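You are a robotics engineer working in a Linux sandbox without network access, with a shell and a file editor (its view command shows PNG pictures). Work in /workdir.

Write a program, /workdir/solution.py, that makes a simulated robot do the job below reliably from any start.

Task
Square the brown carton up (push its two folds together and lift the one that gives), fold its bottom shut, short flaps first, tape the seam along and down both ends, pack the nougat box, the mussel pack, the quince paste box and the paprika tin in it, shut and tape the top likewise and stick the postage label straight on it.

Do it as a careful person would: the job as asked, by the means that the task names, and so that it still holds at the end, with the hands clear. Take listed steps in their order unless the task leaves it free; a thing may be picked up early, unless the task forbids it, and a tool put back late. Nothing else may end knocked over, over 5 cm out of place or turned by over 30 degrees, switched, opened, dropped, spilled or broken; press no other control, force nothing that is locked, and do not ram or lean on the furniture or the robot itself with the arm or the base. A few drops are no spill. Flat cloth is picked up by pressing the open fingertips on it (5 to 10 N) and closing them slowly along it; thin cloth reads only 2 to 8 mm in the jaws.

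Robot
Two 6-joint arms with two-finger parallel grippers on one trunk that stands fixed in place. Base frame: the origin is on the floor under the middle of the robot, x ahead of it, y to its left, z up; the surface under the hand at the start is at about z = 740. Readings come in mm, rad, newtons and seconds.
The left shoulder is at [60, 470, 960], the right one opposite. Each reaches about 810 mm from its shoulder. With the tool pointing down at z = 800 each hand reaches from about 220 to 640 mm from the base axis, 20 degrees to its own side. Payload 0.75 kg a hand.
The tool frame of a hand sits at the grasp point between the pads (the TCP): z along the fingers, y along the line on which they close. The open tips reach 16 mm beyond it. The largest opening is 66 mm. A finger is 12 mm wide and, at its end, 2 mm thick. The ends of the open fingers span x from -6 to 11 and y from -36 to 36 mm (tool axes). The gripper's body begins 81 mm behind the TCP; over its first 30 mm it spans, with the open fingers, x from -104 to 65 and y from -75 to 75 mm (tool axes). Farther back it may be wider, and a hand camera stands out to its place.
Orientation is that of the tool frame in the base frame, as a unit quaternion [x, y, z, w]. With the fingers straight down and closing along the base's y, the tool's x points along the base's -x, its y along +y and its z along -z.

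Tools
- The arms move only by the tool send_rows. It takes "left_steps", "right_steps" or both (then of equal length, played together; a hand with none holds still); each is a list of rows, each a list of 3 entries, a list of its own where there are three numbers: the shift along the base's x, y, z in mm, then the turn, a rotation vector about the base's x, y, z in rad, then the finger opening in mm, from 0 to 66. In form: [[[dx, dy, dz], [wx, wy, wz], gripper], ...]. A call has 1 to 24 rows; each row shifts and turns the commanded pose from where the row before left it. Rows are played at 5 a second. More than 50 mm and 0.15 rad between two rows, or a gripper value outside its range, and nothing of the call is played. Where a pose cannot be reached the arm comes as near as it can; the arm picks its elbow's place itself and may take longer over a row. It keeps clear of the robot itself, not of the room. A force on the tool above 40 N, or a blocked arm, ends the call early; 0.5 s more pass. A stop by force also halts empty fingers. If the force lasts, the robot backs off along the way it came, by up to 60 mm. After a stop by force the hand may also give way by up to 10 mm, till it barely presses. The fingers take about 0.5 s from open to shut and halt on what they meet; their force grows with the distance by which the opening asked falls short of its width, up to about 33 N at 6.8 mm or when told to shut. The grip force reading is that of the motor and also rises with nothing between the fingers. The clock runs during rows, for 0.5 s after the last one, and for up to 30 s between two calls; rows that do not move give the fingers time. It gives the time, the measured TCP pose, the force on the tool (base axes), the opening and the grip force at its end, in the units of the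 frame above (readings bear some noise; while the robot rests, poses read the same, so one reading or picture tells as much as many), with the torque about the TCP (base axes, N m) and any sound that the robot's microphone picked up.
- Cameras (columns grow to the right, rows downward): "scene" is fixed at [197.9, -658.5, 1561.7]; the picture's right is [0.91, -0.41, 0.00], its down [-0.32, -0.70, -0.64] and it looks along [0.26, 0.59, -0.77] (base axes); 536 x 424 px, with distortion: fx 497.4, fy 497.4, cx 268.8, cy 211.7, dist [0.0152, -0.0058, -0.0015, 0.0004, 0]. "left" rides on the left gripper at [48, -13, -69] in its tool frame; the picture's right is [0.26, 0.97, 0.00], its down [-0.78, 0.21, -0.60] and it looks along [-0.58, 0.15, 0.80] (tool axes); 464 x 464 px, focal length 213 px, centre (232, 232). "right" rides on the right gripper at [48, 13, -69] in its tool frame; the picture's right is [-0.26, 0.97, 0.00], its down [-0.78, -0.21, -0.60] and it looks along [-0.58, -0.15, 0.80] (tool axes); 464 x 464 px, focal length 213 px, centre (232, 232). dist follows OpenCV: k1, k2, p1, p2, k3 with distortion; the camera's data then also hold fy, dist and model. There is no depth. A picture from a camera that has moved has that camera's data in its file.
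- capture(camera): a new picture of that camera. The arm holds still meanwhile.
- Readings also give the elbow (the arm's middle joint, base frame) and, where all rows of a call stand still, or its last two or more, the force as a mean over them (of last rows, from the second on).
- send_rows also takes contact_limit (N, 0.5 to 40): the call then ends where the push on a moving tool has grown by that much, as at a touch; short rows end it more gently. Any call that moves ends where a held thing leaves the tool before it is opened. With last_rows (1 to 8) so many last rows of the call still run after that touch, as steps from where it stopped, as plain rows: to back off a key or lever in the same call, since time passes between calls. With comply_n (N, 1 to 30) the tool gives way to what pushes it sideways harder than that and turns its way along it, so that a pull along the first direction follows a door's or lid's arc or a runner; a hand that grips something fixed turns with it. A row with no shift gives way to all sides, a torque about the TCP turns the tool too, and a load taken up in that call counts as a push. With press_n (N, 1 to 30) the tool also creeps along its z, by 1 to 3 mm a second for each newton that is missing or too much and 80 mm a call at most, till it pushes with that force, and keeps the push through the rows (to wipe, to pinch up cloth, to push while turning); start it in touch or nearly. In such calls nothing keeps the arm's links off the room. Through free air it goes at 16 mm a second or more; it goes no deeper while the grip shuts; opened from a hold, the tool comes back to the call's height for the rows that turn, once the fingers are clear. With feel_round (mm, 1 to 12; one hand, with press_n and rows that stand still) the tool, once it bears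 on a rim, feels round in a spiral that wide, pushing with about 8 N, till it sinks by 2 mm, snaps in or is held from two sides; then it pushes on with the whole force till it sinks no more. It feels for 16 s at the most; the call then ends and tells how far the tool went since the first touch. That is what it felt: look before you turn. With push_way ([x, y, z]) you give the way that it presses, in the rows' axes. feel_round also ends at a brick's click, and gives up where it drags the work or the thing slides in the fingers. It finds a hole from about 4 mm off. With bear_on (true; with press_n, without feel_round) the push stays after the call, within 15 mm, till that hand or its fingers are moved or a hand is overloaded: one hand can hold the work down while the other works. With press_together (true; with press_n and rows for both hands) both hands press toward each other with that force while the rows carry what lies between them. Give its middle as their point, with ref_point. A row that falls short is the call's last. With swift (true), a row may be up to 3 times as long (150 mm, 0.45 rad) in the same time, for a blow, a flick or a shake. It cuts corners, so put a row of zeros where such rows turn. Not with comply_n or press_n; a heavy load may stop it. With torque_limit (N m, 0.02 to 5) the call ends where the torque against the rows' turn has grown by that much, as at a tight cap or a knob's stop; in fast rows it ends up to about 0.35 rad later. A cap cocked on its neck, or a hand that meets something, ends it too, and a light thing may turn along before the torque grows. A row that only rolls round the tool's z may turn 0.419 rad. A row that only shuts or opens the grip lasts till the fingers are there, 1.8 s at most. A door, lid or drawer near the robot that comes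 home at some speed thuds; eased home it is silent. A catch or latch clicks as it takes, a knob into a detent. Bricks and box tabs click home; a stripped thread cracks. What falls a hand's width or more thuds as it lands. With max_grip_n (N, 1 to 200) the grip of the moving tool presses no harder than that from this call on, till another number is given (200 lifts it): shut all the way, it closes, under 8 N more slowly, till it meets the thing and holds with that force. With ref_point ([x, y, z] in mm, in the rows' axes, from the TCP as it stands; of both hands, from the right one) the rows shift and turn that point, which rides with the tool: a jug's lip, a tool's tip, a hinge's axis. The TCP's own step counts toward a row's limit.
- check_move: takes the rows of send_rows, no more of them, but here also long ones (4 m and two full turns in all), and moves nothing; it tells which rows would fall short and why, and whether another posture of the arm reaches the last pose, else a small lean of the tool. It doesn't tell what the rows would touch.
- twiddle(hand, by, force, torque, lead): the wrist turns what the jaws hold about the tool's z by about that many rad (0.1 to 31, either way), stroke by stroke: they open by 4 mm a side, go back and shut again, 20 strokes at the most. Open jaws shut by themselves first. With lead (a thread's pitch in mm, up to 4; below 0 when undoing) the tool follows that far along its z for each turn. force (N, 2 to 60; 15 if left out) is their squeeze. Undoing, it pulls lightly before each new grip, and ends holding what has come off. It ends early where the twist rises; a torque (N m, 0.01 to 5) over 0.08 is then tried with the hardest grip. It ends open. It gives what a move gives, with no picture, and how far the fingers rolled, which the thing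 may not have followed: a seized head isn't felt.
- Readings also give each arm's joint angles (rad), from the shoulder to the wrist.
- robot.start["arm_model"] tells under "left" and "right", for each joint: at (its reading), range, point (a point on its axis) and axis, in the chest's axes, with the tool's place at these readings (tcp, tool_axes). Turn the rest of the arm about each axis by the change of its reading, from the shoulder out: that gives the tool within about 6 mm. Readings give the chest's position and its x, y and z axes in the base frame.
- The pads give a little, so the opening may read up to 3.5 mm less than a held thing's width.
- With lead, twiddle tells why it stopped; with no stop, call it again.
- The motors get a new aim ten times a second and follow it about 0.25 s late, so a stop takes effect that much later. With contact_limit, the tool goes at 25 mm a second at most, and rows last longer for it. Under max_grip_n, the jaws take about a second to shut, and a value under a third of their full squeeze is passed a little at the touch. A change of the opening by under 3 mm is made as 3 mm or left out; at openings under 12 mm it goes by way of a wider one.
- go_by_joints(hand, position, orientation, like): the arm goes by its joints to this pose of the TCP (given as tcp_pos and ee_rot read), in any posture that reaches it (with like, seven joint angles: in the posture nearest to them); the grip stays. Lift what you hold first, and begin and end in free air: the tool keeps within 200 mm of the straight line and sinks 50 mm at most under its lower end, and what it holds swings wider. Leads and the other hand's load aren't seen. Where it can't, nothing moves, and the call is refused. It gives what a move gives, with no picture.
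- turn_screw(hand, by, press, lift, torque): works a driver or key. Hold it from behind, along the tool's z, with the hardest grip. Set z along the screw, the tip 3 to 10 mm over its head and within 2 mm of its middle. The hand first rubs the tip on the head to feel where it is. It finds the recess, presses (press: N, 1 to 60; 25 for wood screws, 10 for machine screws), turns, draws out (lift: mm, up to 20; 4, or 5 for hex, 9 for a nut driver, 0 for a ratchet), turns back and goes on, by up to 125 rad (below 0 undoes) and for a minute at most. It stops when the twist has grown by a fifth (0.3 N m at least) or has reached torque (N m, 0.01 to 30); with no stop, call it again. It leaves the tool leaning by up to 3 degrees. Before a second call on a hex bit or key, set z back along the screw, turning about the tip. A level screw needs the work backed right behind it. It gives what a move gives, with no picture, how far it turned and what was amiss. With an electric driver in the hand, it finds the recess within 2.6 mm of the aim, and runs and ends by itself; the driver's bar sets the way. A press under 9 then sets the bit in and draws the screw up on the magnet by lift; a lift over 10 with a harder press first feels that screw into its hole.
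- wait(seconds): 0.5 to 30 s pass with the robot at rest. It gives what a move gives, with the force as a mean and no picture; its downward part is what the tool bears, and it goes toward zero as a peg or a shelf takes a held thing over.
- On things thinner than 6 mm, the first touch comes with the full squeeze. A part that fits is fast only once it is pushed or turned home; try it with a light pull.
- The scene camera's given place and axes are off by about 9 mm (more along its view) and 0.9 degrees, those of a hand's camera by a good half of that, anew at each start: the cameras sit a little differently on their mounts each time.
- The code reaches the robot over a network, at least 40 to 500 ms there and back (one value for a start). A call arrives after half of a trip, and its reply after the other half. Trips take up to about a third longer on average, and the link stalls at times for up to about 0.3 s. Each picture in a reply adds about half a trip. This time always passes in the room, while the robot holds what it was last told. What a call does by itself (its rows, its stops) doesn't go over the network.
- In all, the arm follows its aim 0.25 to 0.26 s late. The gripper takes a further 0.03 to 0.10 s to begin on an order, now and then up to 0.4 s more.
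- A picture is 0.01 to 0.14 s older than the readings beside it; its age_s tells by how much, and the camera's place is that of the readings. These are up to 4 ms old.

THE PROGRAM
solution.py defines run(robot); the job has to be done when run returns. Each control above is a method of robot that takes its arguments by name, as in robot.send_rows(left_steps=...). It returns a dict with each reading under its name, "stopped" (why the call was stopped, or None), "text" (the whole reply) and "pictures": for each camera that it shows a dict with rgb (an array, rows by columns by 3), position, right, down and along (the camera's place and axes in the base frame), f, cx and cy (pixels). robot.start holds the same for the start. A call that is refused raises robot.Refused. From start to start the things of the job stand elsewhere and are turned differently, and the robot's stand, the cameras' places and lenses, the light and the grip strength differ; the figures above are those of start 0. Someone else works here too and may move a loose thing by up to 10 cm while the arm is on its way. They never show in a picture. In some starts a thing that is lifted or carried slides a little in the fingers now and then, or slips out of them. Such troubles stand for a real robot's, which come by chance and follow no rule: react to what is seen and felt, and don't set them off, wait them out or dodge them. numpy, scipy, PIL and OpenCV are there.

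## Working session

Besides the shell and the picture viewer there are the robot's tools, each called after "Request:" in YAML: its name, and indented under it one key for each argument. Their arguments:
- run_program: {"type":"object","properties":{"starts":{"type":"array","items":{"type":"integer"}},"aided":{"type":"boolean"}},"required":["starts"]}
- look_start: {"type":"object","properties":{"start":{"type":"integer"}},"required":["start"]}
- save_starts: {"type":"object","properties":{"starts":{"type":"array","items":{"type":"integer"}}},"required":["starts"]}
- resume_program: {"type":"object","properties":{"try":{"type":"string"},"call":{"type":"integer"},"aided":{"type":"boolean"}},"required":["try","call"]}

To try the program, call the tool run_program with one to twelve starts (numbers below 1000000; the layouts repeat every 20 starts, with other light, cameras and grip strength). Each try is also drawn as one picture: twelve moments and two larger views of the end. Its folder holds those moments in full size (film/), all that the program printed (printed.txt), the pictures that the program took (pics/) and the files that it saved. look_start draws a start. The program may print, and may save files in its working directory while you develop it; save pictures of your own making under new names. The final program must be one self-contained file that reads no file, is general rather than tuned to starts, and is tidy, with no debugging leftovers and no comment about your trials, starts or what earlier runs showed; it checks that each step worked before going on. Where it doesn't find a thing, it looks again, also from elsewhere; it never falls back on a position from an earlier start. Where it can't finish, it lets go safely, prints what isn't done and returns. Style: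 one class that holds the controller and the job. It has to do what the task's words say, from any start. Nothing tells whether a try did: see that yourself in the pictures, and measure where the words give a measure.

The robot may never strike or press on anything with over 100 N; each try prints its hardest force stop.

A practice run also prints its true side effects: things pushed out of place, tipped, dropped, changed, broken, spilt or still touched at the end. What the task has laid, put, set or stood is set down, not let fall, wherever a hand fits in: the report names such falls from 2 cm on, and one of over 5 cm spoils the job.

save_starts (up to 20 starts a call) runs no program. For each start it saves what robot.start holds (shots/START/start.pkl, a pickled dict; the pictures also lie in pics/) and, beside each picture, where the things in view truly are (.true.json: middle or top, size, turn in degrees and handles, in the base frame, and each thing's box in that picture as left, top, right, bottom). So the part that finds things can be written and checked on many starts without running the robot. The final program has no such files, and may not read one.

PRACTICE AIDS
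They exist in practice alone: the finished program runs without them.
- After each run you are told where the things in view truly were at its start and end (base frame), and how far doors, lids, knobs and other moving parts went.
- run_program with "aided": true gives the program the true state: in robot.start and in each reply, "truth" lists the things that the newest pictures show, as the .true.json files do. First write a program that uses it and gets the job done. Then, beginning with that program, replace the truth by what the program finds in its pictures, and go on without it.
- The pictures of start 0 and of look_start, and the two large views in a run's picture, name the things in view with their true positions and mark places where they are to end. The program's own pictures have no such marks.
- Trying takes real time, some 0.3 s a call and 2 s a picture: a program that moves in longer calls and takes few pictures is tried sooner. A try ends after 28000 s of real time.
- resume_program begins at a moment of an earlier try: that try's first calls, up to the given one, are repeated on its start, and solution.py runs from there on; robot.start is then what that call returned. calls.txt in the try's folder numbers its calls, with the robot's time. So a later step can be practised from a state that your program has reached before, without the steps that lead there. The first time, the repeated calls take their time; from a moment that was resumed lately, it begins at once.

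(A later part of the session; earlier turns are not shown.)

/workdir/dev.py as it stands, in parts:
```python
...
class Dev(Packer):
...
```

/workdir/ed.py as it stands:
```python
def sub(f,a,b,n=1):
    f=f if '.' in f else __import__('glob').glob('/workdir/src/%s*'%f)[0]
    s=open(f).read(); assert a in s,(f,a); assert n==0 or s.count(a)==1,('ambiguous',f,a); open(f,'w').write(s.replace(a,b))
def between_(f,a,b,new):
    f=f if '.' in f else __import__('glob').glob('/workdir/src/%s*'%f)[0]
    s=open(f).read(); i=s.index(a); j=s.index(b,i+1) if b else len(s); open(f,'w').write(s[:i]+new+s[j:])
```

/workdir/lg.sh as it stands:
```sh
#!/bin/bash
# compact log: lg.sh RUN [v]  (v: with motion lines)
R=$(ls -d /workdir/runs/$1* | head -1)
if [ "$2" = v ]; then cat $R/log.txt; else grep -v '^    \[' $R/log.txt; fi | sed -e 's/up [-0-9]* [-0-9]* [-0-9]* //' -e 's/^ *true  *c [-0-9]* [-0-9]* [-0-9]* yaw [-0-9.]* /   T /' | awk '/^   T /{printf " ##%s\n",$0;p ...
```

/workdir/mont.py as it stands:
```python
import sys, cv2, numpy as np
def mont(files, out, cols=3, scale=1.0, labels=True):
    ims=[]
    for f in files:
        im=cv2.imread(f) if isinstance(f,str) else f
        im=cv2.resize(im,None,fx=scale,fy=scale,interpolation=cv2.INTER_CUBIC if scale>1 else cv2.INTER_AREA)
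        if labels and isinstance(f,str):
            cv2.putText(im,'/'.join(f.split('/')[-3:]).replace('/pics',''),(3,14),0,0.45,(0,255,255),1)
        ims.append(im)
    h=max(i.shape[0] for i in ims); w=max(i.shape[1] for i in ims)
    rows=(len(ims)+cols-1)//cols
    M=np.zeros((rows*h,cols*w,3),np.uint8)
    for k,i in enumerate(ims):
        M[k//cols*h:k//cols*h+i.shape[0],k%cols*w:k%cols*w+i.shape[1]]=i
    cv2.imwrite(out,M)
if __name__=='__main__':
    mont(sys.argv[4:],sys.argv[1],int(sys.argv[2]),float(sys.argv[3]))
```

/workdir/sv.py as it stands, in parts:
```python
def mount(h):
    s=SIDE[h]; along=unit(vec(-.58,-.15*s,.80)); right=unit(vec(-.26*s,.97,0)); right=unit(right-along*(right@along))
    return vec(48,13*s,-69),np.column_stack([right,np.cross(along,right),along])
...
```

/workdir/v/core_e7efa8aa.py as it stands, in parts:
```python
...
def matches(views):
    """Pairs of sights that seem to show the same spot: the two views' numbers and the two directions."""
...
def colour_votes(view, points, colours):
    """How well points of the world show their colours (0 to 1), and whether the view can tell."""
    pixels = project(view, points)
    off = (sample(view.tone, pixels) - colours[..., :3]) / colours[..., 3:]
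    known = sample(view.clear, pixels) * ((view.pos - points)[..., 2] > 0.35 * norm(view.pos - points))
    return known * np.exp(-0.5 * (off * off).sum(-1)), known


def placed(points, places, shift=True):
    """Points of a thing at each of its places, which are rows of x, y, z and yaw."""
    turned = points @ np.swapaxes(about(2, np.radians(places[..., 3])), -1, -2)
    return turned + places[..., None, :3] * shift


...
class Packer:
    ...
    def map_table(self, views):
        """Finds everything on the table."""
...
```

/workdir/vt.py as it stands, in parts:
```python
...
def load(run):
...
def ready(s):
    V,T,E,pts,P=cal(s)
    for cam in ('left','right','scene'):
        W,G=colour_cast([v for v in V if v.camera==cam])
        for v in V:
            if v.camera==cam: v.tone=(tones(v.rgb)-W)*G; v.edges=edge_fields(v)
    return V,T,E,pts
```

```bash
cd /workdir; for s in 107 109; do echo == $s; cat runs/096_start$s/printed.txt | tail -5; tail -3 runs/096_start$s/log.txt; tail -3 runs/096_start$s/calls.txt; done; W=200 ./lg.sh 096_start101
```

```text
== 107
== looking over the table t 0
52 120.3 s send_rows
53 121.9 s send_rows
54 122.1 s capture
== 109
== looking over the table t 0
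52 118.4 s send_rows
53 120.1 s send_rows
54 120.2 s capture
== looking over the table t 0
   flat e 0.57 c 0.79 c 514 -229 746 yaw -72.9 th 0 fl 0 0 0 0 | 0 0 0 0 | true c 512 -225 746 yaw -72.4 up 0 0 100 th 2 fl 0 0 0 0 | 0 0 -0 0
frame: yaw -0.3 shift at centre 2 -2 2 res ['0 0 -0', '0 -0 -0', '-0 -0 -0', '0 -0 -0', '-0 -0 -0', '0 -1 -0', '-0 2 3'] edge 253 []
offsets [array([ 0.39, -0.13, -0.35, -0.32, -0.79,  0.86]), array([-0.78, -0.07, -0.44,  1.13,  1.28, -4.23])] c 514 -229 746 yaw -72.9 th 0 fl 0 0 0 0 | 0 0 0 0
== squaring the carton up t 121
  place 457 -246 -65 strain 1.1 now 514 -229 -73 strain 8.3 (13 s)
CK drag 457 -246 call 55 t 152
   [63] fit 0.42 c 515 -228 746 yaw -72.7 th 0 fl 0 0 0 0 | 0 0 0 0 (lrs, 0 s) ##   T th 2 fl 0 0 0 0 | 0 0 -0 0  err 1 -1 -3 0.1
   flat e 0.54 c 0.52 c 461 -243 746 yaw -64.5 th 0 fl 0 0 0 0 | 0 0 0 0 | true c 461 -243 749 yaw -64.8 up 0 0 100 th 2 fl -0 0 0 0 | 0 0 -1 0
CK open_up  call 75 t 182
   [82] fit 0.41 c 463 -243 746 yaw -64.8 th 0 fl 0 0 0 0 | 0 0 0 0 (lrs, 0 s) ##   T th 2 fl -0 -0 0 0 | 0 0 -1 0  err 1 0 -3 -0.1
   [101] fit 0.45 c 445 -206 798 yaw -65.9 th 46 fl 0 0 0 0 | 0 0 0 0 (lrs, 1 s) ##   T th 45 fl 0 -0 0 0 | 0 -0 -1 0  err 0 -0 -0 0.0
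CK stand_up  call 102 t 231
   [107] fit 0.45 c 445 -205 798 yaw -65.6 th 46 fl 0 0 0 0 | 0 0 0 0 (lrs, 0 s) ##   T th 45 fl 0 -0 0 0 | 0 -0 -1 0  err 0 1 -0 0.3
   [118] fit 0.39 c 422 -201 864 yaw -65.6 th 43 fl 0 0 0 0 | 0 0 0 0 (lrs, 2 s) ##   T th 44 fl 0 -0 -1 0 | 2 -0 -1 -0  err -1 2 0 0.9
  place 444 -223 -73 strain 0.2 now 422 -201 -66 strain 1.2 (3 s)
CK bend_square  call 119 t 260
   [124] fit 0.41 c 423 -204 864 yaw -66.1 th 43 fl 0 0 0 0 | 0 0 0 0 (lrs, 0 s) ##   T th 44 fl 0 -0 -1 0 | 2 -0 -1 -0  err 0 -1 0 0.4
   [136] fit 0.42 c 429 -220 864 yaw -65.9 th 86 fl 0 3 0 3 | 0 0 0 0 (lrs, 2 s) ##   T th 86 fl 0 -0 -0 1 | 1 -0 -0 -0  err -1 1 0 0.2
== shutting and taping its bottom t 294
  place 368 -196 -14 strain 5.6 now 429 -220 -66 strain inf (9 s)
CK carry 368 -196 call 137 t 306
   [141] fit 0.42 c 429 -221 864 yaw -65.9 th 86 fl 0 3 0 3 | 0 0 0 0 (lrs, 0 s) ##   T th 86 fl 0 -0 -0 1 | 1 -0 -0 -0  err -0 -1 0 0.2
   [151] fit 0.40 c 373 -200 864 yaw -13.9 th 84 fl 3 3 -3 0 | 0 0 0 0 (lrs, 2 s) ##   T th 84 fl 0 -0 -0 1 | 1 -0 -0 -0  err -1 -1 0 0.2
CK crease 1 call 152 t 328
   [158] fit 0.22 c 375 -200 864 yaw -13.4 th 84 fl 3 3 -3 0 | 0 0 0 0 (lrs, 0 s) ##   T th 84 fl 0 -0 -0 1 | 1 -0 0 -0  err 1 -1 0 0.7
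   [158] fit 0.24 c 358 -186 864 yaw 6.8 th 84 fl 3 3 -3 0 | 0 0 0 0 (lrs, 1 s) ##   T th 84 fl 0 -0 -0 1 | 1 -0 0 -0  err -16 13 0 20.9
   [171] fit 0.41 c 382 -197 864 yaw -17.6 th 86 fl 3 99 -3 3 | 0 0 0 0 (lrs, 2 s) ##   T th 87 fl 0 98 -1 1 | 1 -0 1 -0  err -2 -1 0 0.3
CK crease 3 call 172 t 366
   [178] fit 0.20 c 381 -204 864 yaw -15.8 th 86 fl 3 99 -3 3 | 0 0 0 0 (lrs, 0 s) ##   T th 87 fl 0 98 -1 1 | 1 -0 1 -0  err -3 -7 0 2.2
   [178] fit 0.18 c 392 -104 864 yaw -0.9 th 86 fl 3 99 -3 3 | 0 0 0 0 (lrs, 1 s) ##   T th 87 fl 0 98 -1 1 | 1 -0 1 -0  err 8 93 0 17.1
  [182] STOPPED stopped in row 2 (right hand): the held thing left the tool; the commanded pose is now the measured one
   [193] fit 0.42 c 376 -198 864 yaw -18.8 th 88 fl 3 90 -3 90 | 0 0 0 0 (lrs, 1 s) ##   T th 87 fl 0 89 -1 91 | 1 -0 1 -0  err -2 -1 0 0.1
CK seal  call 194 t 408
   [200] fit 0.39 c 376 -198 864 yaw -18.1 th 88 fl 3 90 -3 90 | 0 0 0 0 (lrs, 0 s) ##   T th 87 fl 0 89 -1 91 | 1 -0 1 -0  err -2 -1 0 0.9
   [209] fit 0.26 c 374 -191 864 yaw -21.0 th 90 fl 87 90 87 90 | 0 0 0 0 (rs, 1 s) ##   T th 88 fl 90 90 87 90 | 1 -0 1 -0  err -2 1 0 -0.2
   [212] fit 0.32 c 373 -191 864 yaw -21.0 th 90 fl 87 90 87 90 | 0 0 0 0 (rsrs, 1 s) ##   T th 88 fl 90 90 87 90 | 1 -0 1 -0  err -3 1 0 -0.3
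   [214] spot gun moved 1.5 e 0.62 c 0.58 464 -546 779 7 err -1 1 0 -0.4 tilt 0
  [242] ! heard snap
   [258] fit 0.36 c 372 -192 864 yaw -20.4 th 90 fl 90 90 90 90 | 0 0 0 0 (lrs, 0 s) ##   T th 88 fl 90 90 90 90 | 1 -0 1 -0  err -3 1 0 0.2
   tape cover [1. 1. 1. 1.]
== turning it over t 536
CK roll_over  call 264 t 538
   [271] fit 0.26 c 375 -193 864 yaw -20.6 th 90 fl 90 90 90 90 | 0 0 0 0 (lrs, 0 s) ##   T th 88 fl 90 90 90 90 | 1 -0 0 -0  err -1 1 0 -0.0
   [298] fit 0.35 c 366 -190 793 yaw 160.6 th 90 fl 90 90 90 90 | 0 0 0 3 (lrs, 1 s) ##   T th 88 fl 90 90 90 90 | 1 -0 1 0  err 1 -1 0 0.6
== packing it t 588
  place 391 -137 -27 strain 4.3 now 366 -190 -19 strain 6.5 (3 s)
CK spread  call 299 t 594
   [306] fit 0.33 c 366 -188 793 yaw 160.9 th 90 fl 90 90 90 90 | 0 0 0 3 (lrs, 0 s) ##   T th 88 fl 90 90 90 90 | 1 -0 1 0  err 1 1 0 0.9
   [315] fit 0.39 c 363 -191 793 yaw 160.0 th 90 fl 90 90 90 90 | -51 0 -45 0 (lrs, 1 s) ##   T th 88 fl 90 90 90 90 | -52 -0 -44 0  err -1 -1 0 1.1
  place 399 -280 -4 strain 9.0 now 363 -191 -20 strain 31.5 (14 s)
CK carry 399 -280 call 316 t 641
   [321] fit 0.39 c 363 -191 793 yaw 159.5 th 90 fl 90 90 90 90 | -51 0 -45 0 (lrs, 0 s) ##   T th 88 fl 90 90 90 90 | -52 -0 -44 0  err -0 -1 0 0.6
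   [331] fit 0.41 c 399 -280 793 yaw 175.7 th 90 fl 90 90 90 90 | -51 0 -42 3 (lrs, 1 s) ##   T th 88 fl 90 90 90 90 | -52 -0 -44 0  err 0 -0 0 0.9
CK pack_next  call 332 t 661
   [334] spot nougat box moved 0.7 e 0.42 c 0.42 347 155 750 93 err -0 -1 0 0.1 tilt 0
   [352] spot nougat box moved 3.5 e 0.60 c 0.39 299 -53 742 135 err -0 0 0 0.3 tilt 0
CK pack_next  call 353 t 701
   [357] spot nougat box moved 1.0 e 0.63 c 0.23 300 -54 742 135 err -0 -0 0 -0.1 tilt 0
  [364] STOPPED stopped in row 4 (right hand): the held thing left the tool; the commanded pose is now the measured one
  FAILED pack_next  : stopped in row 4 (right hand): the held thing left the tool; the commanded pose is now the measured one @ follow:926 < glide:945 < trace:949 < grasp:1470
  [365] STOPPED stopped in row 1 (right hand): the held thing left the tool; the commanded pose is now the measured one
   [380] fit 0.40 c 399 -279 793 yaw 175.5 th 90 fl 90 90 90 90 | -54 0 -42 3 (lrs, 1 s) ##   T th 88 fl 90 90 90 90 | -52 -0 -44 0  err 1 1 0 0.8
CK pack_next  call 381 t 753
   [385] spot nougat box moved 41.5 e 0.73 c 0.17 282 -81 742 143 err -0 -0 0 -0.3 tilt 0
   [388] spot nougat box moved 0.6 e 0.66 c 0.27 282 -81 742 143 err -1 0 0 -0.3 tilt 0
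   [407] spot nougat box moved None e 0.71 c 0.07 336 -275 750 85 err -2 3 -1 -0.2 tilt 0
   [413] spot nougat box moved None e 0.40 c 0.11 336 -275 750 85 err -2 3 -1 -0.2 tilt 0
   [420] spot nougat box moved 6.5 e 0.50 c 0.16 339 -269 750 86 err 1 9 0 -0.1 tilt 0
   [423] fit 0.40 c 399 -280 793 yaw 175.5 th 90 fl 90 90 90 90 | -51 114 -42 3 (rs, 1 s) ##   T th 88 fl 90 90 90 90 | -52 -0 -44 0  err -0 -0 0 0.9
CK pack_next  call 424 t 838
   [427] spot mussel pack moved 0.6 e 0.66 c 0.19 432 172 750 88 err -1 -0 0 -0.2 tilt 0
   [439] spot mussel pack moved 0.8 e 0.61 c 0.20 298 -66 742 150 err 0 -0 0 0.3 tilt 0
CK pack_next  call 440 t 867
   [444] spot mussel pack moved 0.6 e 0.70 c 0.27 297 -66 742 150 err -0 -1 0 0.3 tilt 0
   [466] spot mussel pack moved 3.8 e 0.70 c 0.50 460 -287 750 85 err -1 1 -1 -0.2 tilt 0
   [469] fit 0.42 c 399 -280 793 yaw 175.5 th 90 fl 90 90 90 90 | -51 114 -42 3 (rs, 1 s) ##   T th 88 fl 90 90 90 90 | -52 -0 -44 0  err 0 0 0 0.8
CK pack_next  call 470 t 920
   [472] spot quince paste box moved 1.2 e 0.64 c 0.61 533 48 750 -4 err -0 -0 0 -0.5 tilt 0
   [492] spot quince paste box moved 4.8 e 0.68 c 0.55 340 -52 742 164 err -0 0 0 -0.6 tilt 0
CK pack_next  call 493 t 955
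   tight right plan_move carton flap 11 -4 @8 (13 -39 -27); carton flap 12 -0 @8 (51 13 -84)
   [496] spot quince paste box moved 0.4 e 0.68 c 0.30 341 -52 742 164 err -0 0 0 -0.6 tilt 0
   tight right plan_move carton flap 11 -4 @8 (13 -39 -27); carton flap 12 -0 @8 (51 13 -84)
   [517] spot quince paste box moved 1.1 e 0.66 c 0.47 402 -251 750 85 err -0 1 3 0.8 tilt 0
   [520] fit 0.41 c 399 -280 793 yaw 175.5 th 90 fl 90 90 90 90 | -51 114 -45 3 (rs, 1 s) ##   T th 88 fl 90 90 90 90 | -52 -0 -44 0  err 0 -0 0 0.8
CK pack_next  call 521 t 1004
   [523] spot paprika tin moved 2.7 e 0.62 c 0.21 413 47 750 98 err -1 1 0 0.9 tilt 0
   [546] spot paprika tin moved 2.9 e 0.60 c 0.42 398 -319 750 85 err -0 -0 3 -0.0 tilt 0
   [549] fit 0.41 c 399 -281 793 yaw 175.5 th 90 fl 90 90 90 90 | -51 114 -45 3 (rs, 1 s) ##   T th 88 fl 90 90 90 90 | -52 -0 -44 0  err 0 -0 0 0.8
== shutting and taping its top t 1050
  place 380 -143 -22 strain 2.2 now 399 -281 -5 strain inf (10 s)
CK carry 380 -143 call 550 t 1062
   [556] fit 0.39 c 399 -282 793 yaw 175.3 th 90 fl 90 90 90 90 | -51 114 -45 3 (lrs, 0 s) ##   T th 88 fl 90 90 90 90 | -52 -0 -44 0  err 0 -1 0 0.6
   [566] fit 0.43 c 384 -146 793 yaw 156.0 th 90 fl 90 90 90 90 | -51 114 -42 6 (lrs, 1 s) ##   T th 88 fl 90 90 90 90 | -50 -0 -44 0  err 2 -2 0 -0.2
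CK crease 3 call 567 t 1087
   [574] fit 0.28 c 382 -147 793 yaw 156.7 th 90 fl 90 90 90 90 | -51 114 -42 6 (lrs, 0 s) ##   T th 88 fl 90 90 90 90 | -50 -0 -44 0  err 0 -2 0 0.5
   [589] fit 0.47 c 388 -144 793 yaw 156.8 th 88 fl 90 90 90 90 | -51 0 -42 84 (lrs, 1 s) ##   T th 88 fl 90 90 90 90 | -50 -0 -44 84  err -1 0 0 0.0
CK crease 1 call 590 t 1130
   [596] fit 0.24 c 397 -144 793 yaw 152.8 th 88 fl 90 90 90 90 | -51 0 -42 84 (lrs, 0 s) ##   T th 88 fl 90 90 90 90 | -50 -0 -44 84  err 8 1 0 -4.0
   [596] fit 0.24 c 397 -144 793 yaw 152.8 th 88 fl 90 90 90 90 | -51 0 -42 84 (lrs, 1 s) ##   T th 88 fl 90 90 90 90 | -50 -0 -44 84  err 8 1 0 -4.0
  [601] STOPPED stopped in row 1 (right hand): the held thing left the tool; the commanded pose is now the measured one
   [611] fit 0.54 c 388 -145 793 yaw 157.0 th 88 fl 90 90 90 90 | -51 87 -42 84 (lrs, 1 s) ##   T th 88 fl 90 90 90 90 | -50 87 -44 84  err -1 0 0 0.4
CK seal  call 612 t 1171
   [618] fit 0.54 c 388 -146 793 yaw 156.7 th 88 fl 90 90 90 90 | -51 87 -42 84 (lrs, 0 s) ##   T th 88 fl 90 90 90 90 | -50 87 -44 84  err -1 -1 0 0.0
   [627] fit 0.34 c 396 -135 793 yaw 160.2 th 90 fl 90 90 90 90 | 90 90 87 90 (rs, 1 s) ##   T th 89 fl 90 90 90 90 | 90 90 84 90  err -0 1 0 0.2
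   [629] spot gun moved 6.5 e 0.62 c 0.59 469 -548 779 6 err -1 1 0 -0.7 tilt 0
  [643] ! heard snap, rip
  [655] ! heard rip, snap, rip
  [656] ! heard snap
   [673] fit 0.40 c 396 -136 793 yaw 160.7 th 90 fl 90 90 90 90 | 90 90 90 90 (lrs, 0 s) ##   T th 89 fl 90 90 90 90 | 90 90 90 90  err 0 -0 1 0.8
   tape cover [1. 1. 1. 1.]
== sticking the label on t 1300
  place 391 -122 -15 strain 1.7 now 396 -136 -19 strain 1.8 (4 s)
CK lay_label  call 679 t 1306
   [681] spot label moved 3.2 e 0.56 c 0.49 547 171 825 -0 err -1 -2 0 -0.9 tilt 0
   [697] fit 0.34 c 396 -135 793 yaw 160.2 th 90 fl 90 90 90 90 | 90 90 90 90 (lrs, 0 s) ##   T th 89 fl 90 90 90 90 | 90 90 90 90  err 0 0 1 0.6
   [702] spot label moved 8.3 e 0.80 c 0.48 408 -102 843 -17 err -1 1 -0 -0.3 tilt 0
CK dab  call 703 t 1347
   [757] fit 0.36 c 396 -135 793 yaw 160.5 th 90 fl 90 90 90 90 | 90 90 90 90 (lrs, 0 s) ##   T th 89 fl 90 90 90 90 | 90 90 90 90  err 1 0 1 1.0
   [762] spot label moved 0.4 e 0.80 c 0.49 408 -101 843 -17 err -1 1 1 -0.3 tilt 0
end t 1421 calls 764
```

View /workdir/runs/096_start101/film.png

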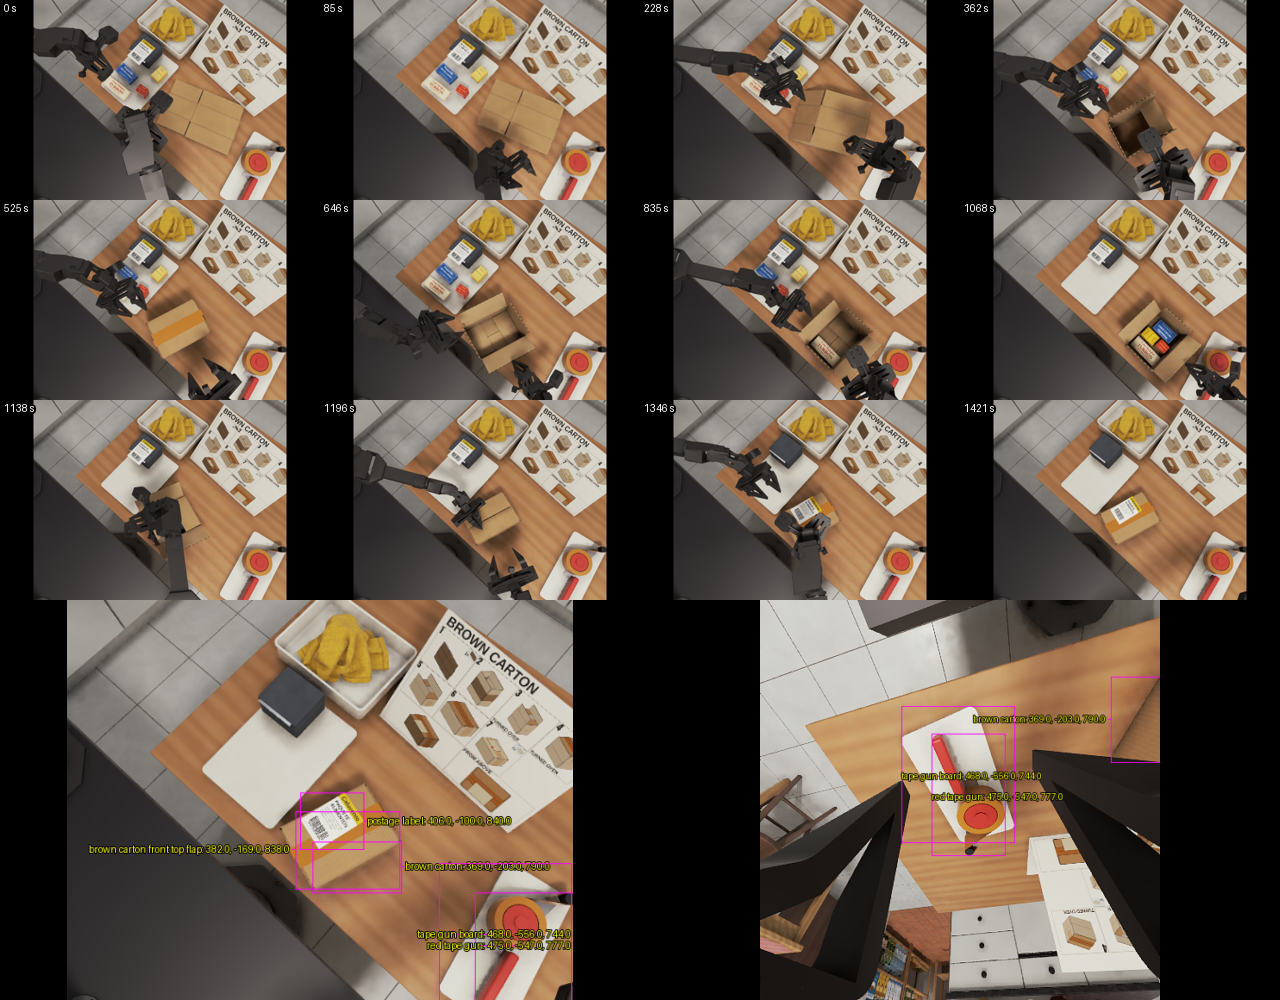

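```bash
cd /workdir; free -m; cat /sys/fs/cgroup/memory.max /sys/fs/cgroup/memory.peak /sys/fs/cgroup/memory.events 2>/dev/null; dmesg 2>/dev/null | tail -5; ls -la runs/096_start107 | head; cat src/12_vision.py src/14_match.py; cat mkmap.py vt.py
```

```text
               total        used        free      shared  buff/cache   available
Mem:            3984         358        3242          13         609        3626
Swap:              0           0           0
total 1292
drwxr-xr-x   4 agent agent    4096 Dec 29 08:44 .
drwxr-xr-x 132 agent agent    4096 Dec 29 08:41 ..
-rw-r--r--   1 agent agent    1042 Jan  1  1970 calls.txt
drwxr-xr-x   2 agent agent    4096 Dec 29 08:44 film
-rw-r--r--   1 agent agent 1291621 Jan  1  1970 film.png
-rw-r--r--   1 agent agent      30 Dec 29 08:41 log.txt
drwxr-xr-x   2 agent agent    4096 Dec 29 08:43 pics
-rw-r--r--   1 agent agent       0 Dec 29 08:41 printed.txt
-rw-r--r--   1 agent agent     123 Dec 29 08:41 solution.py

def project(view, points):
    local = (points - view.pos) @ view.rot
    return view.centre + view.focal * local[..., :2] / np.maximum(local[..., 2:], 1e-3)


def sights(view, pixels):
    """The directions in which pixels look, in the camera's own axes."""
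    return unit(np.insert((pixels - view.centre) / view.focal, 2, 1.0, axis=-1))


def sample(image, pixels):
    """An image's values at any array of pixel places; zero outside it."""
    flat = np.clip(pixels, -5, 5000).astype(np.float32).reshape(-1, 2)
    rows = np.resize(flat, (len(flat) // 1000 + 1, 1000, 2))
    values = cv2.remap(image, rows, None, cv2.INTER_LINEAR)
    return values.reshape((-1,) + image.shape[2:])[:len(flat)].reshape(pixels.shape[:-1] + image.shape[2:])


def plane(xs, ys, z):
    """Points of a level plane, with x along the rows and y along the columns."""
    return np.stack(np.meshgrid(xs, ys, [z], indexing="ij"), -1)[:, :, 0].astype(float)


def open_sight(view, centres, radii):
    """1 where the picture is clear of some balls, else 0."""
    height, width = view.rgb.shape[:2]
    ways = sights(view, plane(np.arange(1.5, width, 4), np.arange(1.5, height, 4), 0)[..., :2]) @ view.rot.T
    to = centres - view.pos
    outside = norm(to) > radii + 5
    to, radii = to[outside], radii[outside]
    clear = (ways @ to.T < np.sqrt(norm(to) ** 2 - radii ** 2)).all(-1).T
    clear = cv2.resize(clear.astype(np.float32), (width, height), interpolation=cv2.INTER_NEAREST)
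    return cv2.erode(clear, np.ones((7, 7)), borderValue=0)


def features(view, step=1.25):
    """Keypoints of a picture, found where it is laid out flat on the table: pixels, places, descriptors."""
    points = plane(np.arange(100, 1000, step), np.arange(-900, 650, step), TABLE + 20)
    pixels = project(view, points)
    grey = sample(cv2.cvtColor(view.rgb, cv2.COLOR_RGB2GRAY), pixels)
    steep = (view.pos - points)[..., 2] > 0.45 * norm(view.pos - points)
    mask = cv2.erode((steep & (sample(view.clear, pixels) > 0.99)).astype(np.uint8), np.ones((9, 9)))
    sift = cv2.SIFT_create(1500, contrastThreshold=0.02)
    keys = {key.pt: cv2.KeyPoint(*key.pt, key.size, 0, key.response, key.octave) for key in sift.detect(grey, mask)}
    keys, descriptors = sift.compute(grey, [key for key in keys.values() if key.size < 14])
    if len(keys) < 2:
        return Record(pixels=np.zeros((0, 2)), places=np.zeros((0, 3)), descriptors=np.zeros((0, 128)))
    places = points[0, 0] + step * np.array([(key.pt[1] - 0.25, key.pt[0] - 0.25, 0) for key in keys])
    return Record(pixels=project(view, places), places=places, descriptors=unit(np.sqrt(descriptors)))


def matches(views):
    """Pairs of sights that seem to show the same spot: the two views' numbers and the two directions."""
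    found, pairs = [features(view) for view in views], []
    for (i, a), (j, b) in itertools.combinations(enumerate(found), 2):
        if min(len(a.places), len(b.places)) < 2:
            continue
        far = np.sqrt(np.maximum(2 - 2 * a.descriptors @ b.descriptors.T, 0))
        far[norm(a.places[:, None] - b.places) > 200] = 2
        best, (first, second) = far.argmin(1), np.partition(far, 1, axis=1)[:, :2].T
        good = np.flatnonzero((first < 0.8 * second) & (first < 0.5) & (far.argmin(0)[best] == np.arange(len(best))))
        pairs += [(i, j, sights(views[i], a.pixels[k]), sights(views[j], b.pixels[best[k]]))
                  for k in good[np.argsort(first[good])[:60]]]
    return [np.array(column) for column in zip(*pairs)]


def misses(pos, rot, pairs):
    """The angles (rad) by which pairs of sights miss each other."""
    i, j, a, b = pairs
    a, b, base = np.einsum("nij,nj->ni", rot[i], a), np.einsum("nij,nj->ni", rot[j], b), pos[j] - pos[i]
    return (np.cross(a, b) * base).sum(-1) / np.hypot(norm(np.cross(a, base)), norm(np.cross(b, base)))


def true_camera(view, error):
    """A camera's place, given the errors of its arm's six joints and the shift and turn of its mount."""
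    pos, rot = view.mount[0] + error[6:9], turn(error[9:]) @ view.mount[1]
    if view.camera == "scene":
        return pos, rot
    tool_pos, tool_rot = forward(view.camera, view.joints + error[:6])
    return tool_pos + tool_rot @ pos, tool_rot @ rot


def calibrate(views, pairs):
    """The errors of the cameras that make matching sights meet."""
    usual = np.array([[0.04] * 6 + [5.0] * 3 + [0.006] * 3] * 2 + [[0.0] * 6 + [7.0] * 3 + [0.015] * 3])

    def errors(x):
        return dict(zip(CAMERAS, x.reshape(3, 12) * usual))

    def miss_at(x):
        return misses(*map(np.array, zip(*[true_camera(view, errors(x)[view.camera]) for view in views])), pairs)

    x = np.zeros(36)
    for scale in np.repeat([0.05, 0.025, 0.012, 0.006, 0.003, 0.002, 0.002], 2):
        miss = miss_at(x)
        weight = 1 / (1 + (miss / scale) ** 2) / max(scale, 0.004)
        slope = np.array([(miss_at(x + 1e-3 * step) - miss) / 1e-3 * weight for step in np.eye(36)])
        x = x - np.linalg.solve(slope @ slope.T + np.eye(36), slope @ (miss * weight) + x)
    return errors(x)


def tones(rgb):
    """Brightness, red against green and green against blue, all as logarithms."""
    r, g, b = np.moveaxis(np.log(rgb.astype(np.float32) + 10), -1, 0)
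    return np.stack([(r + 2 * g + b) / 4, r - g, g - b], -1)


def colour_cast(views):
    """The tones of white in some pictures of one camera, and the gain that gives the table's wood its usual depth."""
    tone = np.concatenate([tones(view.rgb)[view.clear > 0][::7] for view in views])
    bright = tone[tone[:, 0] > np.percentile(tone[:, 0], 60)]
    white = np.median(bright[bright[:, 2] < np.percentile(bright[:, 2], 15) + 0.06], 0)
    wood = (tone - white)[(np.abs(tone - white - COLOURS["wood"][0])[:, 1:] < 0.18).all(-1), 1:]
    return white.astype(np.float32), np.float32(sum(COLOURS["wood"][0][1:]) / np.median(wood, 0).sum())

def edge_fields(view):
    """Three ever sharper maps of how surely an edge runs through each pixel, by its doubled angle."""
    smooth = cv2.GaussianBlur(view.tone, (0, 0), 0.6)
    across, down = (cv2.Sobel(smooth, cv2.CV_32F, 1 - k, k) / 8 for k in range(2))
    xx, yy, xy = ((a * b).sum(-1) for a, b in ((across, across), (down, down), (across, down)))
    field = np.stack([xx - yy, 2 * xy], -1) * (view.clear / (xx + yy + 0.03 ** 2))[..., None]
    return [np.dstack([cv2.GaussianBlur(field, (0, 0), blur), view.clear]) for blur in (3.0, 1.5, 0.7)]


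def strokes(starts, ends, step=9.0):
    """Points along straight edges, each with the edge's direction: rows of six numbers."""
    rows = []
    for start, end in zip(np.array(starts, float), np.array(ends, float)):
        count = max(int(norm(end - start) / step), 1)
        part = (np.arange(count)[:, None] + 0.5) / count
        rows.append(np.hstack([start + part * (end - start), np.tile(unit(end - start), (count, 1))]))
    return np.vstack(rows)


def box_edges(b, step=9.0):
    """The edges of a box; those of a thin one are the rim of its middle plane."""
    half = np.where(b.half < 2.5, 0, b.half)
    corners = np.unique(np.array(list(itertools.product((-1, 1), repeat=3))) * half, axis=0)
    pairs = np.array([(p, q) for p, q in itertools.combinations(corners, 2) if (p != q).sum() == 1])
    return strokes(*(pairs @ b.rot.T + b.centre).swapaxes(0, 1), step)


def ring(centre, radius):
    corners = vec(*centre) + radius * spin(Z, np.arange(0, 361, 12.0)) @ X
    return strokes(corners[:-1], corners[1:], radius)


def spots(colour, xs, ys, z):
    """Places on a level face, each with the tones that it should show and their spread."""
    points = plane(xs, ys, z).reshape(-1, 3)
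    return np.hstack([points, np.tile(np.ravel(COLOURS[colour]), (len(points), 1))])


def hidden(points, eye, boxes):
    """Which points lie behind one of the boxes as seen from eye."""
    way = unit(eye - points)
    result = np.zeros(points.shape[:-1], bool)
    for b in boxes:
        start, slope = (points - b.centre) @ b.rot, way @ b.rot + 1e-9
        first, last = np.sort([(side * (b.half - 0.4) - start) / slope for side in (-1, 1)], 0)
        result |= np.maximum(first.max(-1), 0) < last.min(-1)
    return result


def edge_votes(view, points, ways, level):
    """How well edges show at points of the world (-1 to 1), and whether the view can tell."""
    pixels = project(view, points)
    way = project(view, points + ways) - pixels
    x, y = way[..., 0], way[..., 1]
    field = sample(view.edges[level], pixels)
    return (field[..., 0] * (y * y - x * x) - field[..., 1] * 2 * x * y) / (x * x + y * y + 1e-3), field[..., 2]


def colour_votes(view, points, colours):
    """How well points of the world show their colours (0 to 1), and whether the view can tell."""
    pixels = project(view, points)
    off = (sample(view.tone, pixels) - colours[..., :3]) / colours[..., 3:]
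    known = sample(view.clear, pixels) * ((view.pos - points)[..., 2] > 0.35 * norm(view.pos - points))
    return known * np.exp(-0.5 * (off * off).sum(-1)), known


def placed(points, places, shift=True):
    """Points of a thing at each of its places, which are rows of x, y, z and yaw."""
    turned = points @ np.swapaxes(about(2, np.radians(places[..., 3])), -1, -2)
    return turned + places[..., None, :3] * shift


def agreement(shape, places, views, level, near=None):
    """How well a shape's edges and colours show at each of its places.

    What each view can see of the shape is worked out for the place near; without it, only what
    shows from above is used.
    """
    sums = np.zeros((4, len(places)))
    for view in views:
        eye = 1e5 * Z if near is None else (view.pos - near[:3]) @ spin(Z, near[3])
        edges, marks = (rows[~hidden(rows[:, :3], eye, shape.boxes)] for rows in (shape.edges, shape.spots))
        if near is None:
            edges = edges[::len(edges) // 40 + 1]
        votes = edge_votes(view, placed(edges[:, :3], places), placed(edges[:, 3:], places, False), level)
        sums += np.array([vote.sum(-1) for vote in votes + colour_votes(view, placed(marks[:, :3], places), marks[:, 3:])])
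    return sums[0] / (sums[1] + 0.2 * len(shape.edges)), sums[2] / (sums[3] + 0.3 * len(shape.spots) + 1e-6)


def best_views(shape, place, views, count=8):
    """The views that show a thing best."""
    points = placed(shape.edges[:, :3], place)
    worth = [sample(v.clear, project(v, points)).mean() * v.focal[0] / max(norm(v.pos - place[:3]), 250) for v in views]
    return [views[i] for i in np.argsort(worth)[::-1][:count] if worth[i] > 0]


def refine(shape, place, views, height=False, first=0):
    """Moves a shape from a rough place to where it fits best; gives the place and how well it fits."""
    views = best_views(shape, place, views)
    degree = np.degrees(1 / norm(shape.edges[:, :2]).mean())
    moves = np.column_stack(grid(*[[0, -1, 1]] * 2, [0, -1, 1] if height else [0], [0, -degree, degree]))
    for level, step in ((0, 5.0), (1, 2.0), (2, 1.0), (2, 0.4))[first:]:
        for _ in range(8):
            edge, colour = agreement(shape, place + step * moves, views, level, place)
            best = np.argmax(edge + 0.3 * colour * (level == 0))
            place = place + step * moves[best]
            if not best:
                break
    return Record(place=place, edge=edge[best], colour=colour[best], score=edge[best] + 0.6 * colour[best])


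def search(shape, views, low, high, z, yaws, tries=4):
    """The best fit of a shape whose origin lies within a level rectangle."""
    step = np.clip(norm(shape.edges[:, :2]).mean() / 8, 7, 12)
    places = np.column_stack(grid(np.arange(low[0], high[0], step), np.arange(low[1], high[1], step), [z], yaws))
    marks = shape.spots[::len(shape.spots) // 8 + 1]
    if len(places) > 3000:
        votes = np.sum([colour_votes(v, placed(marks[:, :3], places), marks[:, 3:]) for v in views], 0)
        places = places[np.argsort((votes[0] / (votes[1] + 0.5)).sum(-1))[-3000:]]
    edge, colour = agreement(shape, places, views, 0)
    score, fits = edge + 0.3 * colour, []
    for _ in range(tries):
        place = places[np.argmax(score)]
        fits.append(refine(shape, place, views))
        score[(norm(places[:, :2] - place[:2]) < 2.5 * step) & (np.abs(places[:, 3] - place[3]) < 25)] = -1
    return max(fits, key=lambda fit: fit.score)
exec(open('/workdir/vt.py').read())
_log=sys.stdout
class Fake:
    class Refused(Exception): pass
    def __init__(s,n): s.start=pickle.load(open('/workdir/shots/%d/start.pkl'%n,'rb'))
for n in map(int,sys.argv[1:]):
    V,T,E,pts=ready(n); d=Dev(Fake(n)); d.errors=E; d.truth=T; d.offset={h:E[h][:6] for h in SIDE}
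    for h in SIDE: d.mount[h]=[v for v in V if v.camera==h][0].mount
    t0=time.time(); say('layout',n); d.map_table(V)
    say('   ',{k:I([*d.world[k].centre,wrap(heading(d.world[k].rot[:,0]),180)]) for k in ('board of goods','board of gun')},'true',I([*d.mine(T['parcel board']['centre']),T['parcel board']['yaw']]),'%.0f s'%(time.time()-t0))
    pickle.dump({k:getattr(d,k) for k in 'errors offset mount world things table table_edge carton'.split()},open('/workdir/v/map%d.pkl'%n,'wb'))
exec(open('/workdir/dev.py').read())
from mont import mont
def arm_balls(h,q,gap):
    f,b=hand_balls(h,gap); l=np.vstack([f,b]); e,w,p,R=links(h,q); part=np.linspace(0,1,8)[:,None]
    return np.vstack([p+l[:,:3]@R.T,e+part*(w-e),shoulder(h)+part*(e-shoulder(h))]),np.r_[l[:,3]*1.05+3,np.full(8,42.),np.full(8,55.)]
def load(run):
    D=pickle.load(open(glob.glob('/workdir/runs/%s/survey.pkl'%run)[0],'rb')); V=[]; T={}
    for d in D:
        p=d['pic']; c=d['cam']; v=Record(camera=c,rgb=p['rgb'],focal=vec(p['f'],p.get('fy',p['f'])),centre=vec(p['cx'],p['cy']),pos=np.array(p['position']),rot=np.column_stack([p['right'],p['down'],p['along']]))
        if 'dist' in p: v.rgb=cv2.undistort(v.rgb,np.array([[v.focal[0],0,v.centre[0]],[0,v.focal[1],v.centre[1]],[0,0,1]]),np.array(p['dist']))
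        if c in SIDE: tp,tR=d['pose'][c]; v.mount=(v.pos-tp)@tR,tR.T@v.rot; v.joints=d['q'][c]
        else: v.mount=v.pos,v.rot
        B=[arm_balls(h,d['q'][h],66) for h in SIDE]; v.clear=open_sight(v,np.vstack([b[0] for b in B]),np.concatenate([b[1] for b in B])); V.append(v)
        for t in d['truth']: T[t['name']]=t
    return V,T
def cal(s):
    V,T=load('08[012]_start%d'%s); f='/workdir/v/cal%d.pkl'%s
    if not os.path.exists(f): P=matches(V); pickle.dump((P,)+calibrate(V,P),open(f,'wb'))
    P,E,pts=pickle.load(open(f,"rb"))
    for v in V: v.pos,v.rot=true_camera(v,E[v.camera])
    return V,T,E,pts,P
def ready(s):
    V,T,E,pts,P=cal(s)
    for cam in ('left','right','scene'):
        W,G=colour_cast([v for v in V if v.camera==cam])
        for v in V:
            if v.camera==cam: v.tone=(tones(v.rgb)-W)*G; v.edges=edge_fields(v)
    return V,T,E,pts
```

```bash
cd /workdir; export OMP_NUM_THREADS=1 OPENBLAS_NUM_THREADS=1
cat > mem.py <<'E'
exec(open('/workdir/vt.py').read())
import resource
_log=sys.stdout
M=lambda t:print(t,resource.getrusage(0).ru_maxrss//1024,'MB','%.0f s'%time.process_time())
class Fake:
    class Refused(Exception): pass
    def __init__(s,n): s.start=pickle.load(open('/workdir/shots/%d/start.pkl'%n,'rb'))
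n=7; M('start'); V,T,E,pts=ready(n); M('views'); P=matches(V); M('matches'); d=Dev(Fake(n)); d.errors=E; d.truth=T; d.offset={h:E[h][:6] for h in SIDE}
for h in SIDE: d.mount[h]=[v for v in V if v.camera==h][0].mount
d.map_table(V); M('map')
E
python3 mem.py | grep MB
python3 - <<'E'
from ed import *
sub('14','''        votes = np.sum([colour_votes(v, placed(marks[:, :3], places), marks[:, 3:]) for v in views], 0)
        places = places[np.argsort((votes[0] / (votes[1] + 0.5)).sum(-1))[-3000:]]
''','''        merit = []
        for some in np.array_split(places, len(places) // 3000):
            points = placed(marks[:, :3], some)
            votes, known = np.sum([colour_votes(view, points, marks[:, 3:]) for view in views], 0)
            merit.append((votes / (known + 0.5)).sum(-1))
        places = places[np.argsort(np.concatenate(merit))[-3000:]]
''')
E
python3 mem.py | grep MB
```

```text
start 84 MB 0 s
views 346 MB 1 s
matches 576 MB 10 s
map 1551 MB 39 s
start 84 MB 0 s
views 347 MB 1 s
matches 577 MB 10 s
map 577 MB 32 s
```

```bash
cd /workdir; awk '/CK roll_over/{p=1} p' runs/096_start104/log.txt | cut -c1-175 | head -75
```

```text
CK roll_over  call 273 t 538
   [281] fit 0.32 c 354 -140 859 yaw -22.1 up -0 -100 -0 th 90 fl 90 90 90 90 | 0 0 0 0 (lrs, 0 s)
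         true    c 355 -142 859 yaw -21.5 up 0 -100 -0 th 87 fl 90 90 90 91 | 1 1 0 -1  err -1 2 0 -0.5
    [282] roll_over:2112 l 388 -44 861 e -1 -1 1 F -9 10 4 gap 0.0 | r 313 -238 855 e 1 1 0 F -3 -4 6 
    [283] roll_over:2114 l 385 -54 861 e 1 0 1 F -10 13 2 gap 0.0 | r 317 -228 852 e 0 -0 -3 F -6 -6 3 
    [284] roll_over:2115 l 386 -55 861 e 2 -0 1 F -2 24 4 gap 0.0 | r 318 -228 852 e 1 1 -3 F -13 -16 8 
    [285] roll_over:2119 l 385 -54 872 e 1 1 0 F 9 12 -8 gap 0.0 | r 319 -227 866 e 1 0 -1 F -3 -16 -12 
    [286] roll_over:2119 l 385 -52 892 e 1 2 -3 F 5 15 -9 gap 0.0 | r 318 -225 891 e 1 1 2 F -1 -12 -11 
    [287] roll_over:2119 l 385 -52 906 e 1 2 -2 F 6 14 -8 gap 0.0 | r 318 -225 904 e 1 2 2 F -1 -11 -5 
    [288] roll_over:2119 l 386 -53 912 e 2 1 -1 F 5 15 -9 gap 0.0 | r 316 -224 906 e -0 2 1 F -13 -14 8 
    [289] roll_over:2119 l 387 -54 910 e 2 0 2 F 11 11 4 gap 0.0 | r 318 -224 899 e 1 2 -0 F -12 -13 7 
    [290] roll_over:2119 l 386 -54 894 e 2 0 2 F 11 12 5 gap 0.0 | r 318 -225 882 e 1 1 -1 F -11 -13 8 
    [291] roll_over:2119 l 386 -54 887 e 2 0 2 F 10 13 4 gap 0.0 | r 320 -225 874 e 2 1 -1 F -10 -16 7 
    [292] roll_over:2119 l 386 -54 879 e 2 -0 2 F 10 10 5 gap 0.0 | r 319 -225 866 e -0 1 -3 F -11 -11 7 
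    [293] roll_over:2119 l 386 -54 881 e 1 0 2 F 15 3 -6 gap 0.0 | r 322 -227 870 e 2 1 -2 F -10 -10 -10 
    [294] roll_over:2119 l 384 -54 876 e -0 -0 3 F 8 12 4 gap 0.0 | r 324 -228 868 e 2 0 -0 F -9 -13 -9 
    [295] roll_over:2119 l 381 -55 861 e -3 -1 1 F 5 15 4 gap 0.0 | r 325 -227 861 e 3 1 2 F -5 -14 -8 
    [296] roll_over:2119 l 381 -55 844 e -3 -1 3 F 2 18 6 gap 0.0 | r 323 -226 844 e 2 1 1 F 3 -14 -7 
  [297] STOPPED stopped in row 3 (right hand): the force on the tool passed its limit at 58 N (the readings are from after the stop); the commanded pose is 
  FAILED roll_over  : stopped in row 3 (right hand): the force on the tool passed its limit at 58 N (the readings are from after the stop); the commanded pose is now the measu
    [298] withdraw:1510 r 307 -276 878 e 4 2 6 F 7 3 -6 
    [299] withdraw:1510 l 399 5 877 e -2 0 0 F 10 -10 -6 gap 0.0 
    [301] travel:1153 l 276 3 1065 e -3 2 -1 F 2 -4 -3 
   [305] fit 0.29 c 329 -127 859 yaw -22.6 up -0 -100 -0 th 90 fl 90 90 90 90 | 0 0 0 0 (lrs, 0 s)
         true    c 325 -125 787 yaw 157.7 up 0 100 0 th 87 fl 90 90 90 90 | 2 1 0 -1  err 4 -2 71 179.7
   [310] fit 0.33 c 324 -125 859 yaw -22.3 up -0 -100 -0 th 90 fl 90 90 90 90 | 0 0 0 0 (lrslrs, 1 s)
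         true    c 325 -125 787 yaw 157.7 up 0 100 0 th 87 fl 90 90 90 90 | 2 1 0 -1  err -1 0 72 180.0
CK roll_over  call 311 t 600
   [318] fit 0.26 c 326 -120 859 yaw -18.8 up -0 -100 -0 th 90 fl 90 90 90 90 | 0 0 0 0 (lrs, 0 s)
         true    c 325 -125 787 yaw 157.7 up 0 100 0 th 87 fl 90 90 90 90 | 2 1 0 -1  err 1 6 71 -176.5
   [318] fit 0.26 c 326 -120 859 yaw -18.8 up -0 -100 -0 th 90 fl 90 90 90 90 | 0 0 0 0 (lrs, 1 s)
         true    c 325 -125 787 yaw 157.7 up 0 100 0 th 87 fl 90 90 90 90 | 2 1 0 -1  err 1 6 71 -176.6
    [319] roll_over:2112 l 366 -31 866 e 2 -2 4 F -4 6 2 gap 0.0 | r 284 -222 854 e 0 1 -3 F -3 -3 6 
    [323] roll_over:2114 l 360 -38 858 e 1 2 -5 F -9 14 2 gap 0.0 | r 288 -213 852 e -1 -1 -5 F -6 -7 2 
    [324] roll_over:2115 l 361 -40 859 e 1 -0 -4 F 3 17 3 gap 0.0 | r 291 -210 854 e 2 2 -3 F -10 -13 2 
    [325] roll_over:2119 l 352 -45 880 e -7 -6 6 F 3 10 -4 gap 0.0 | r 294 -205 873 e 5 4 4 F -7 -10 -7 
    [326] roll_over:2119 l 344 -50 903 e -15 -10 6 F 2 5 -6 gap 0.0 | r 290 -202 895 e 2 7 3 F 5 -1 -8 
    [327] roll_over:2121 l 357 -41 903 e -2 -1 6 F 3 -2 -4 gap 0.0 | r 287 -208 888 e -1 0 -3 F 2 2 -7 
    [328] roll_over:2122 l 370 -12 896 e -0 0 -1 F 12 -12 -3 gap 0.0 | r 277 -236 887 e -0 1 -4 F 4 4 -8 
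  FAILED roll_over  : the carton slid from the hands @ roll_over:2123
    [329] withdraw:1510 r 257 -270 943 e -1 0 -7 F 8 3 -4 
    [331] travel:1153 l 250 8 1072 e -3 -0 0 F 0 0 -5 
   [335] fit 0.32 c 329 -129 859 yaw -24.7 up -0 -100 -0 th 90 fl 90 90 90 90 | 0 0 0 0 (lrs, 0 s)
         true    c 325 -126 787 yaw 155.9 up -0 100 0 th 87 fl 90 90 90 90 | 2 1 1 -1  err 4 -2 72 179.4
   [340] fit 0.35 c 325 -127 859 yaw -24.2 up -0 -100 -0 th 90 fl 90 90 90 90 | 0 0 0 0 (lrslrs, 1 s)
         true    c 325 -126 787 yaw 155.9 up -0 100 0 th 87 fl 90 90 90 90 | 2 1 1 -1  err -0 -0 71 179.9
CK roll_over  call 341 t 641
   [347] fit 0.25 c 325 -122 859 yaw -21.0 up -0 -100 -0 th 90 fl 90 90 90 90 | 0 0 0 0 (lrs, 0 s)
         true    c 325 -126 787 yaw 155.9 up -0 100 0 th 87 fl 90 90 90 90 | 2 1 1 -1  err 0 4 71 -176.9
   [347] fit 0.25 c 326 -123 859 yaw -20.9 up -0 -100 -0 th 90 fl 90 90 90 90 | 0 0 0 0 (lrs, 1 s)
         true    c 325 -126 787 yaw 155.9 up -0 100 0 th 87 fl 90 90 90 90 | 2 1 1 -1  err 1 4 71 -176.8
    [348] roll_over:2112 l 369 -31 862 e 2 0 0 F 0 0 4 gap 0.0 | r 281 -222 850 e -0 1 -5 F -2 -4 8 
    [350] roll_over:2114 l 365 -40 861 e 2 2 -1 F -10 14 2 gap 0.0 | r 286 -211 856 e -1 1 1 F -4 -8 -7 
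    [351] roll_over:2115 l 363 -45 863 e 1 -3 1 F -2 22 3 gap 0.0 | r 287 -209 857 e 1 3 2 F -8 -14 -13 
    [352] roll_over:2119 l 354 -52 884 e -8 -8 10 F 1 9 -4 gap 0.0 | r 289 -206 867 e 1 3 -0 F 2 -6 -14 
    [353] roll_over:2119 l 345 -56 905 e -17 -12 8 F 1 4 -5 gap 0.0 | r 285 -204 889 e -2 4 -0 F 3 -3 -11 
    [354] roll_over:2119 l 343 -57 916 e -19 -13 6 F -0 4 -6 gap 0.0 | r 285 -202 905 e -1 6 3 F 2 -2 6 
    [355] roll_over:2121 l 359 -45 917 e -2 -1 7 F -2 0 -4 gap 0.0 | r 283 -207 901 e -3 1 -1 F 2 3 5 
    [356] roll_over:2122 l 374 -17 912 e -0 -0 1 F 12 -13 -2 gap 0.0 | r 272 -233 902 e -2 2 -0 F 3 4 -5 
  FAILED roll_over  : the carton slid from the hands @ roll_over:2123
    [357] withdraw:1510 r 249 -273 948 e -3 2 -7 F 7 3 -9 
    [358] withdraw:1510 l 397 36 951 e 0 1 0 F 13 -11 -3 gap 0.0 
    [360] travel:1153 l 252 7 1073 e -2 0 1 F 4 -5 -1 
   [364] fit 0.29 c 331 -130 859 yaw -29.6 up -0 -100 -0 th 90 fl 90 90 90 90 | 0 0 0 0 (lrs, 0 s)
         true    c 329 -129 787 yaw 152.3 up 0 100 0 th 87 fl 90 90 90 90 | 2 1 11 -1  err 2 -0 71 178.1
   [369] fit 0.32 c 330 -124 859 yaw -25.6 up -0 -100 -0 th 90 fl 90 90 90 90 | 0 0 0 0 (lrslrs, 1 s)
         true    c 329 -129 787 yaw 152.3 up -0 100 0 th 87 fl 90 90 90 90 | 2 1 11 -1  err 1 6 71 -177.8
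   [369] fit 0.22 c 302 -358 814 yaw -4.2 up -0 0 100 th 90 fl 90 90 90 90 | 0 0 0 0 (lrslrs, 6 s)
         true    c 329 -129 787 yaw 152.3 up -0 100 0 th 87 fl 90 90 90 90 | 2 1 11 -1  err -27 -229 26 -156.5
   [374] fit 0.35 c 331 -123 859 yaw -26.6 up -0 -100 -0 th 90 fl 90 90 90 90 | 0 0 0 0 (lrslrslrs, 2 s)
         true    c 329 -129 787 yaw 152.3 up 0 100 0 th 87 fl 90 90 90 90 | 2 1 11 -1  err 1 6 71 -178.9
CK roll_over  call 375 t 698
   [382] fit 0.25 c 331 -125 859 yaw -25.0 up -0 -100 -0 th 90 fl 90 90 90 90 | 0 0 0 0 (lrs, 0 s)
         true    c 329 -129 787 yaw 152.3 up -0 100 0 th 87 fl 90 90 90 90 | 2 1 11 -1  err 2 4 71 -177.2
   [382] fit 0.25 c 331 -125 859 yaw -25.0 up -0 -100 -0 th 90 fl 90 90 90 90 | 0 0 0 0 (lrs, 0 s)
```

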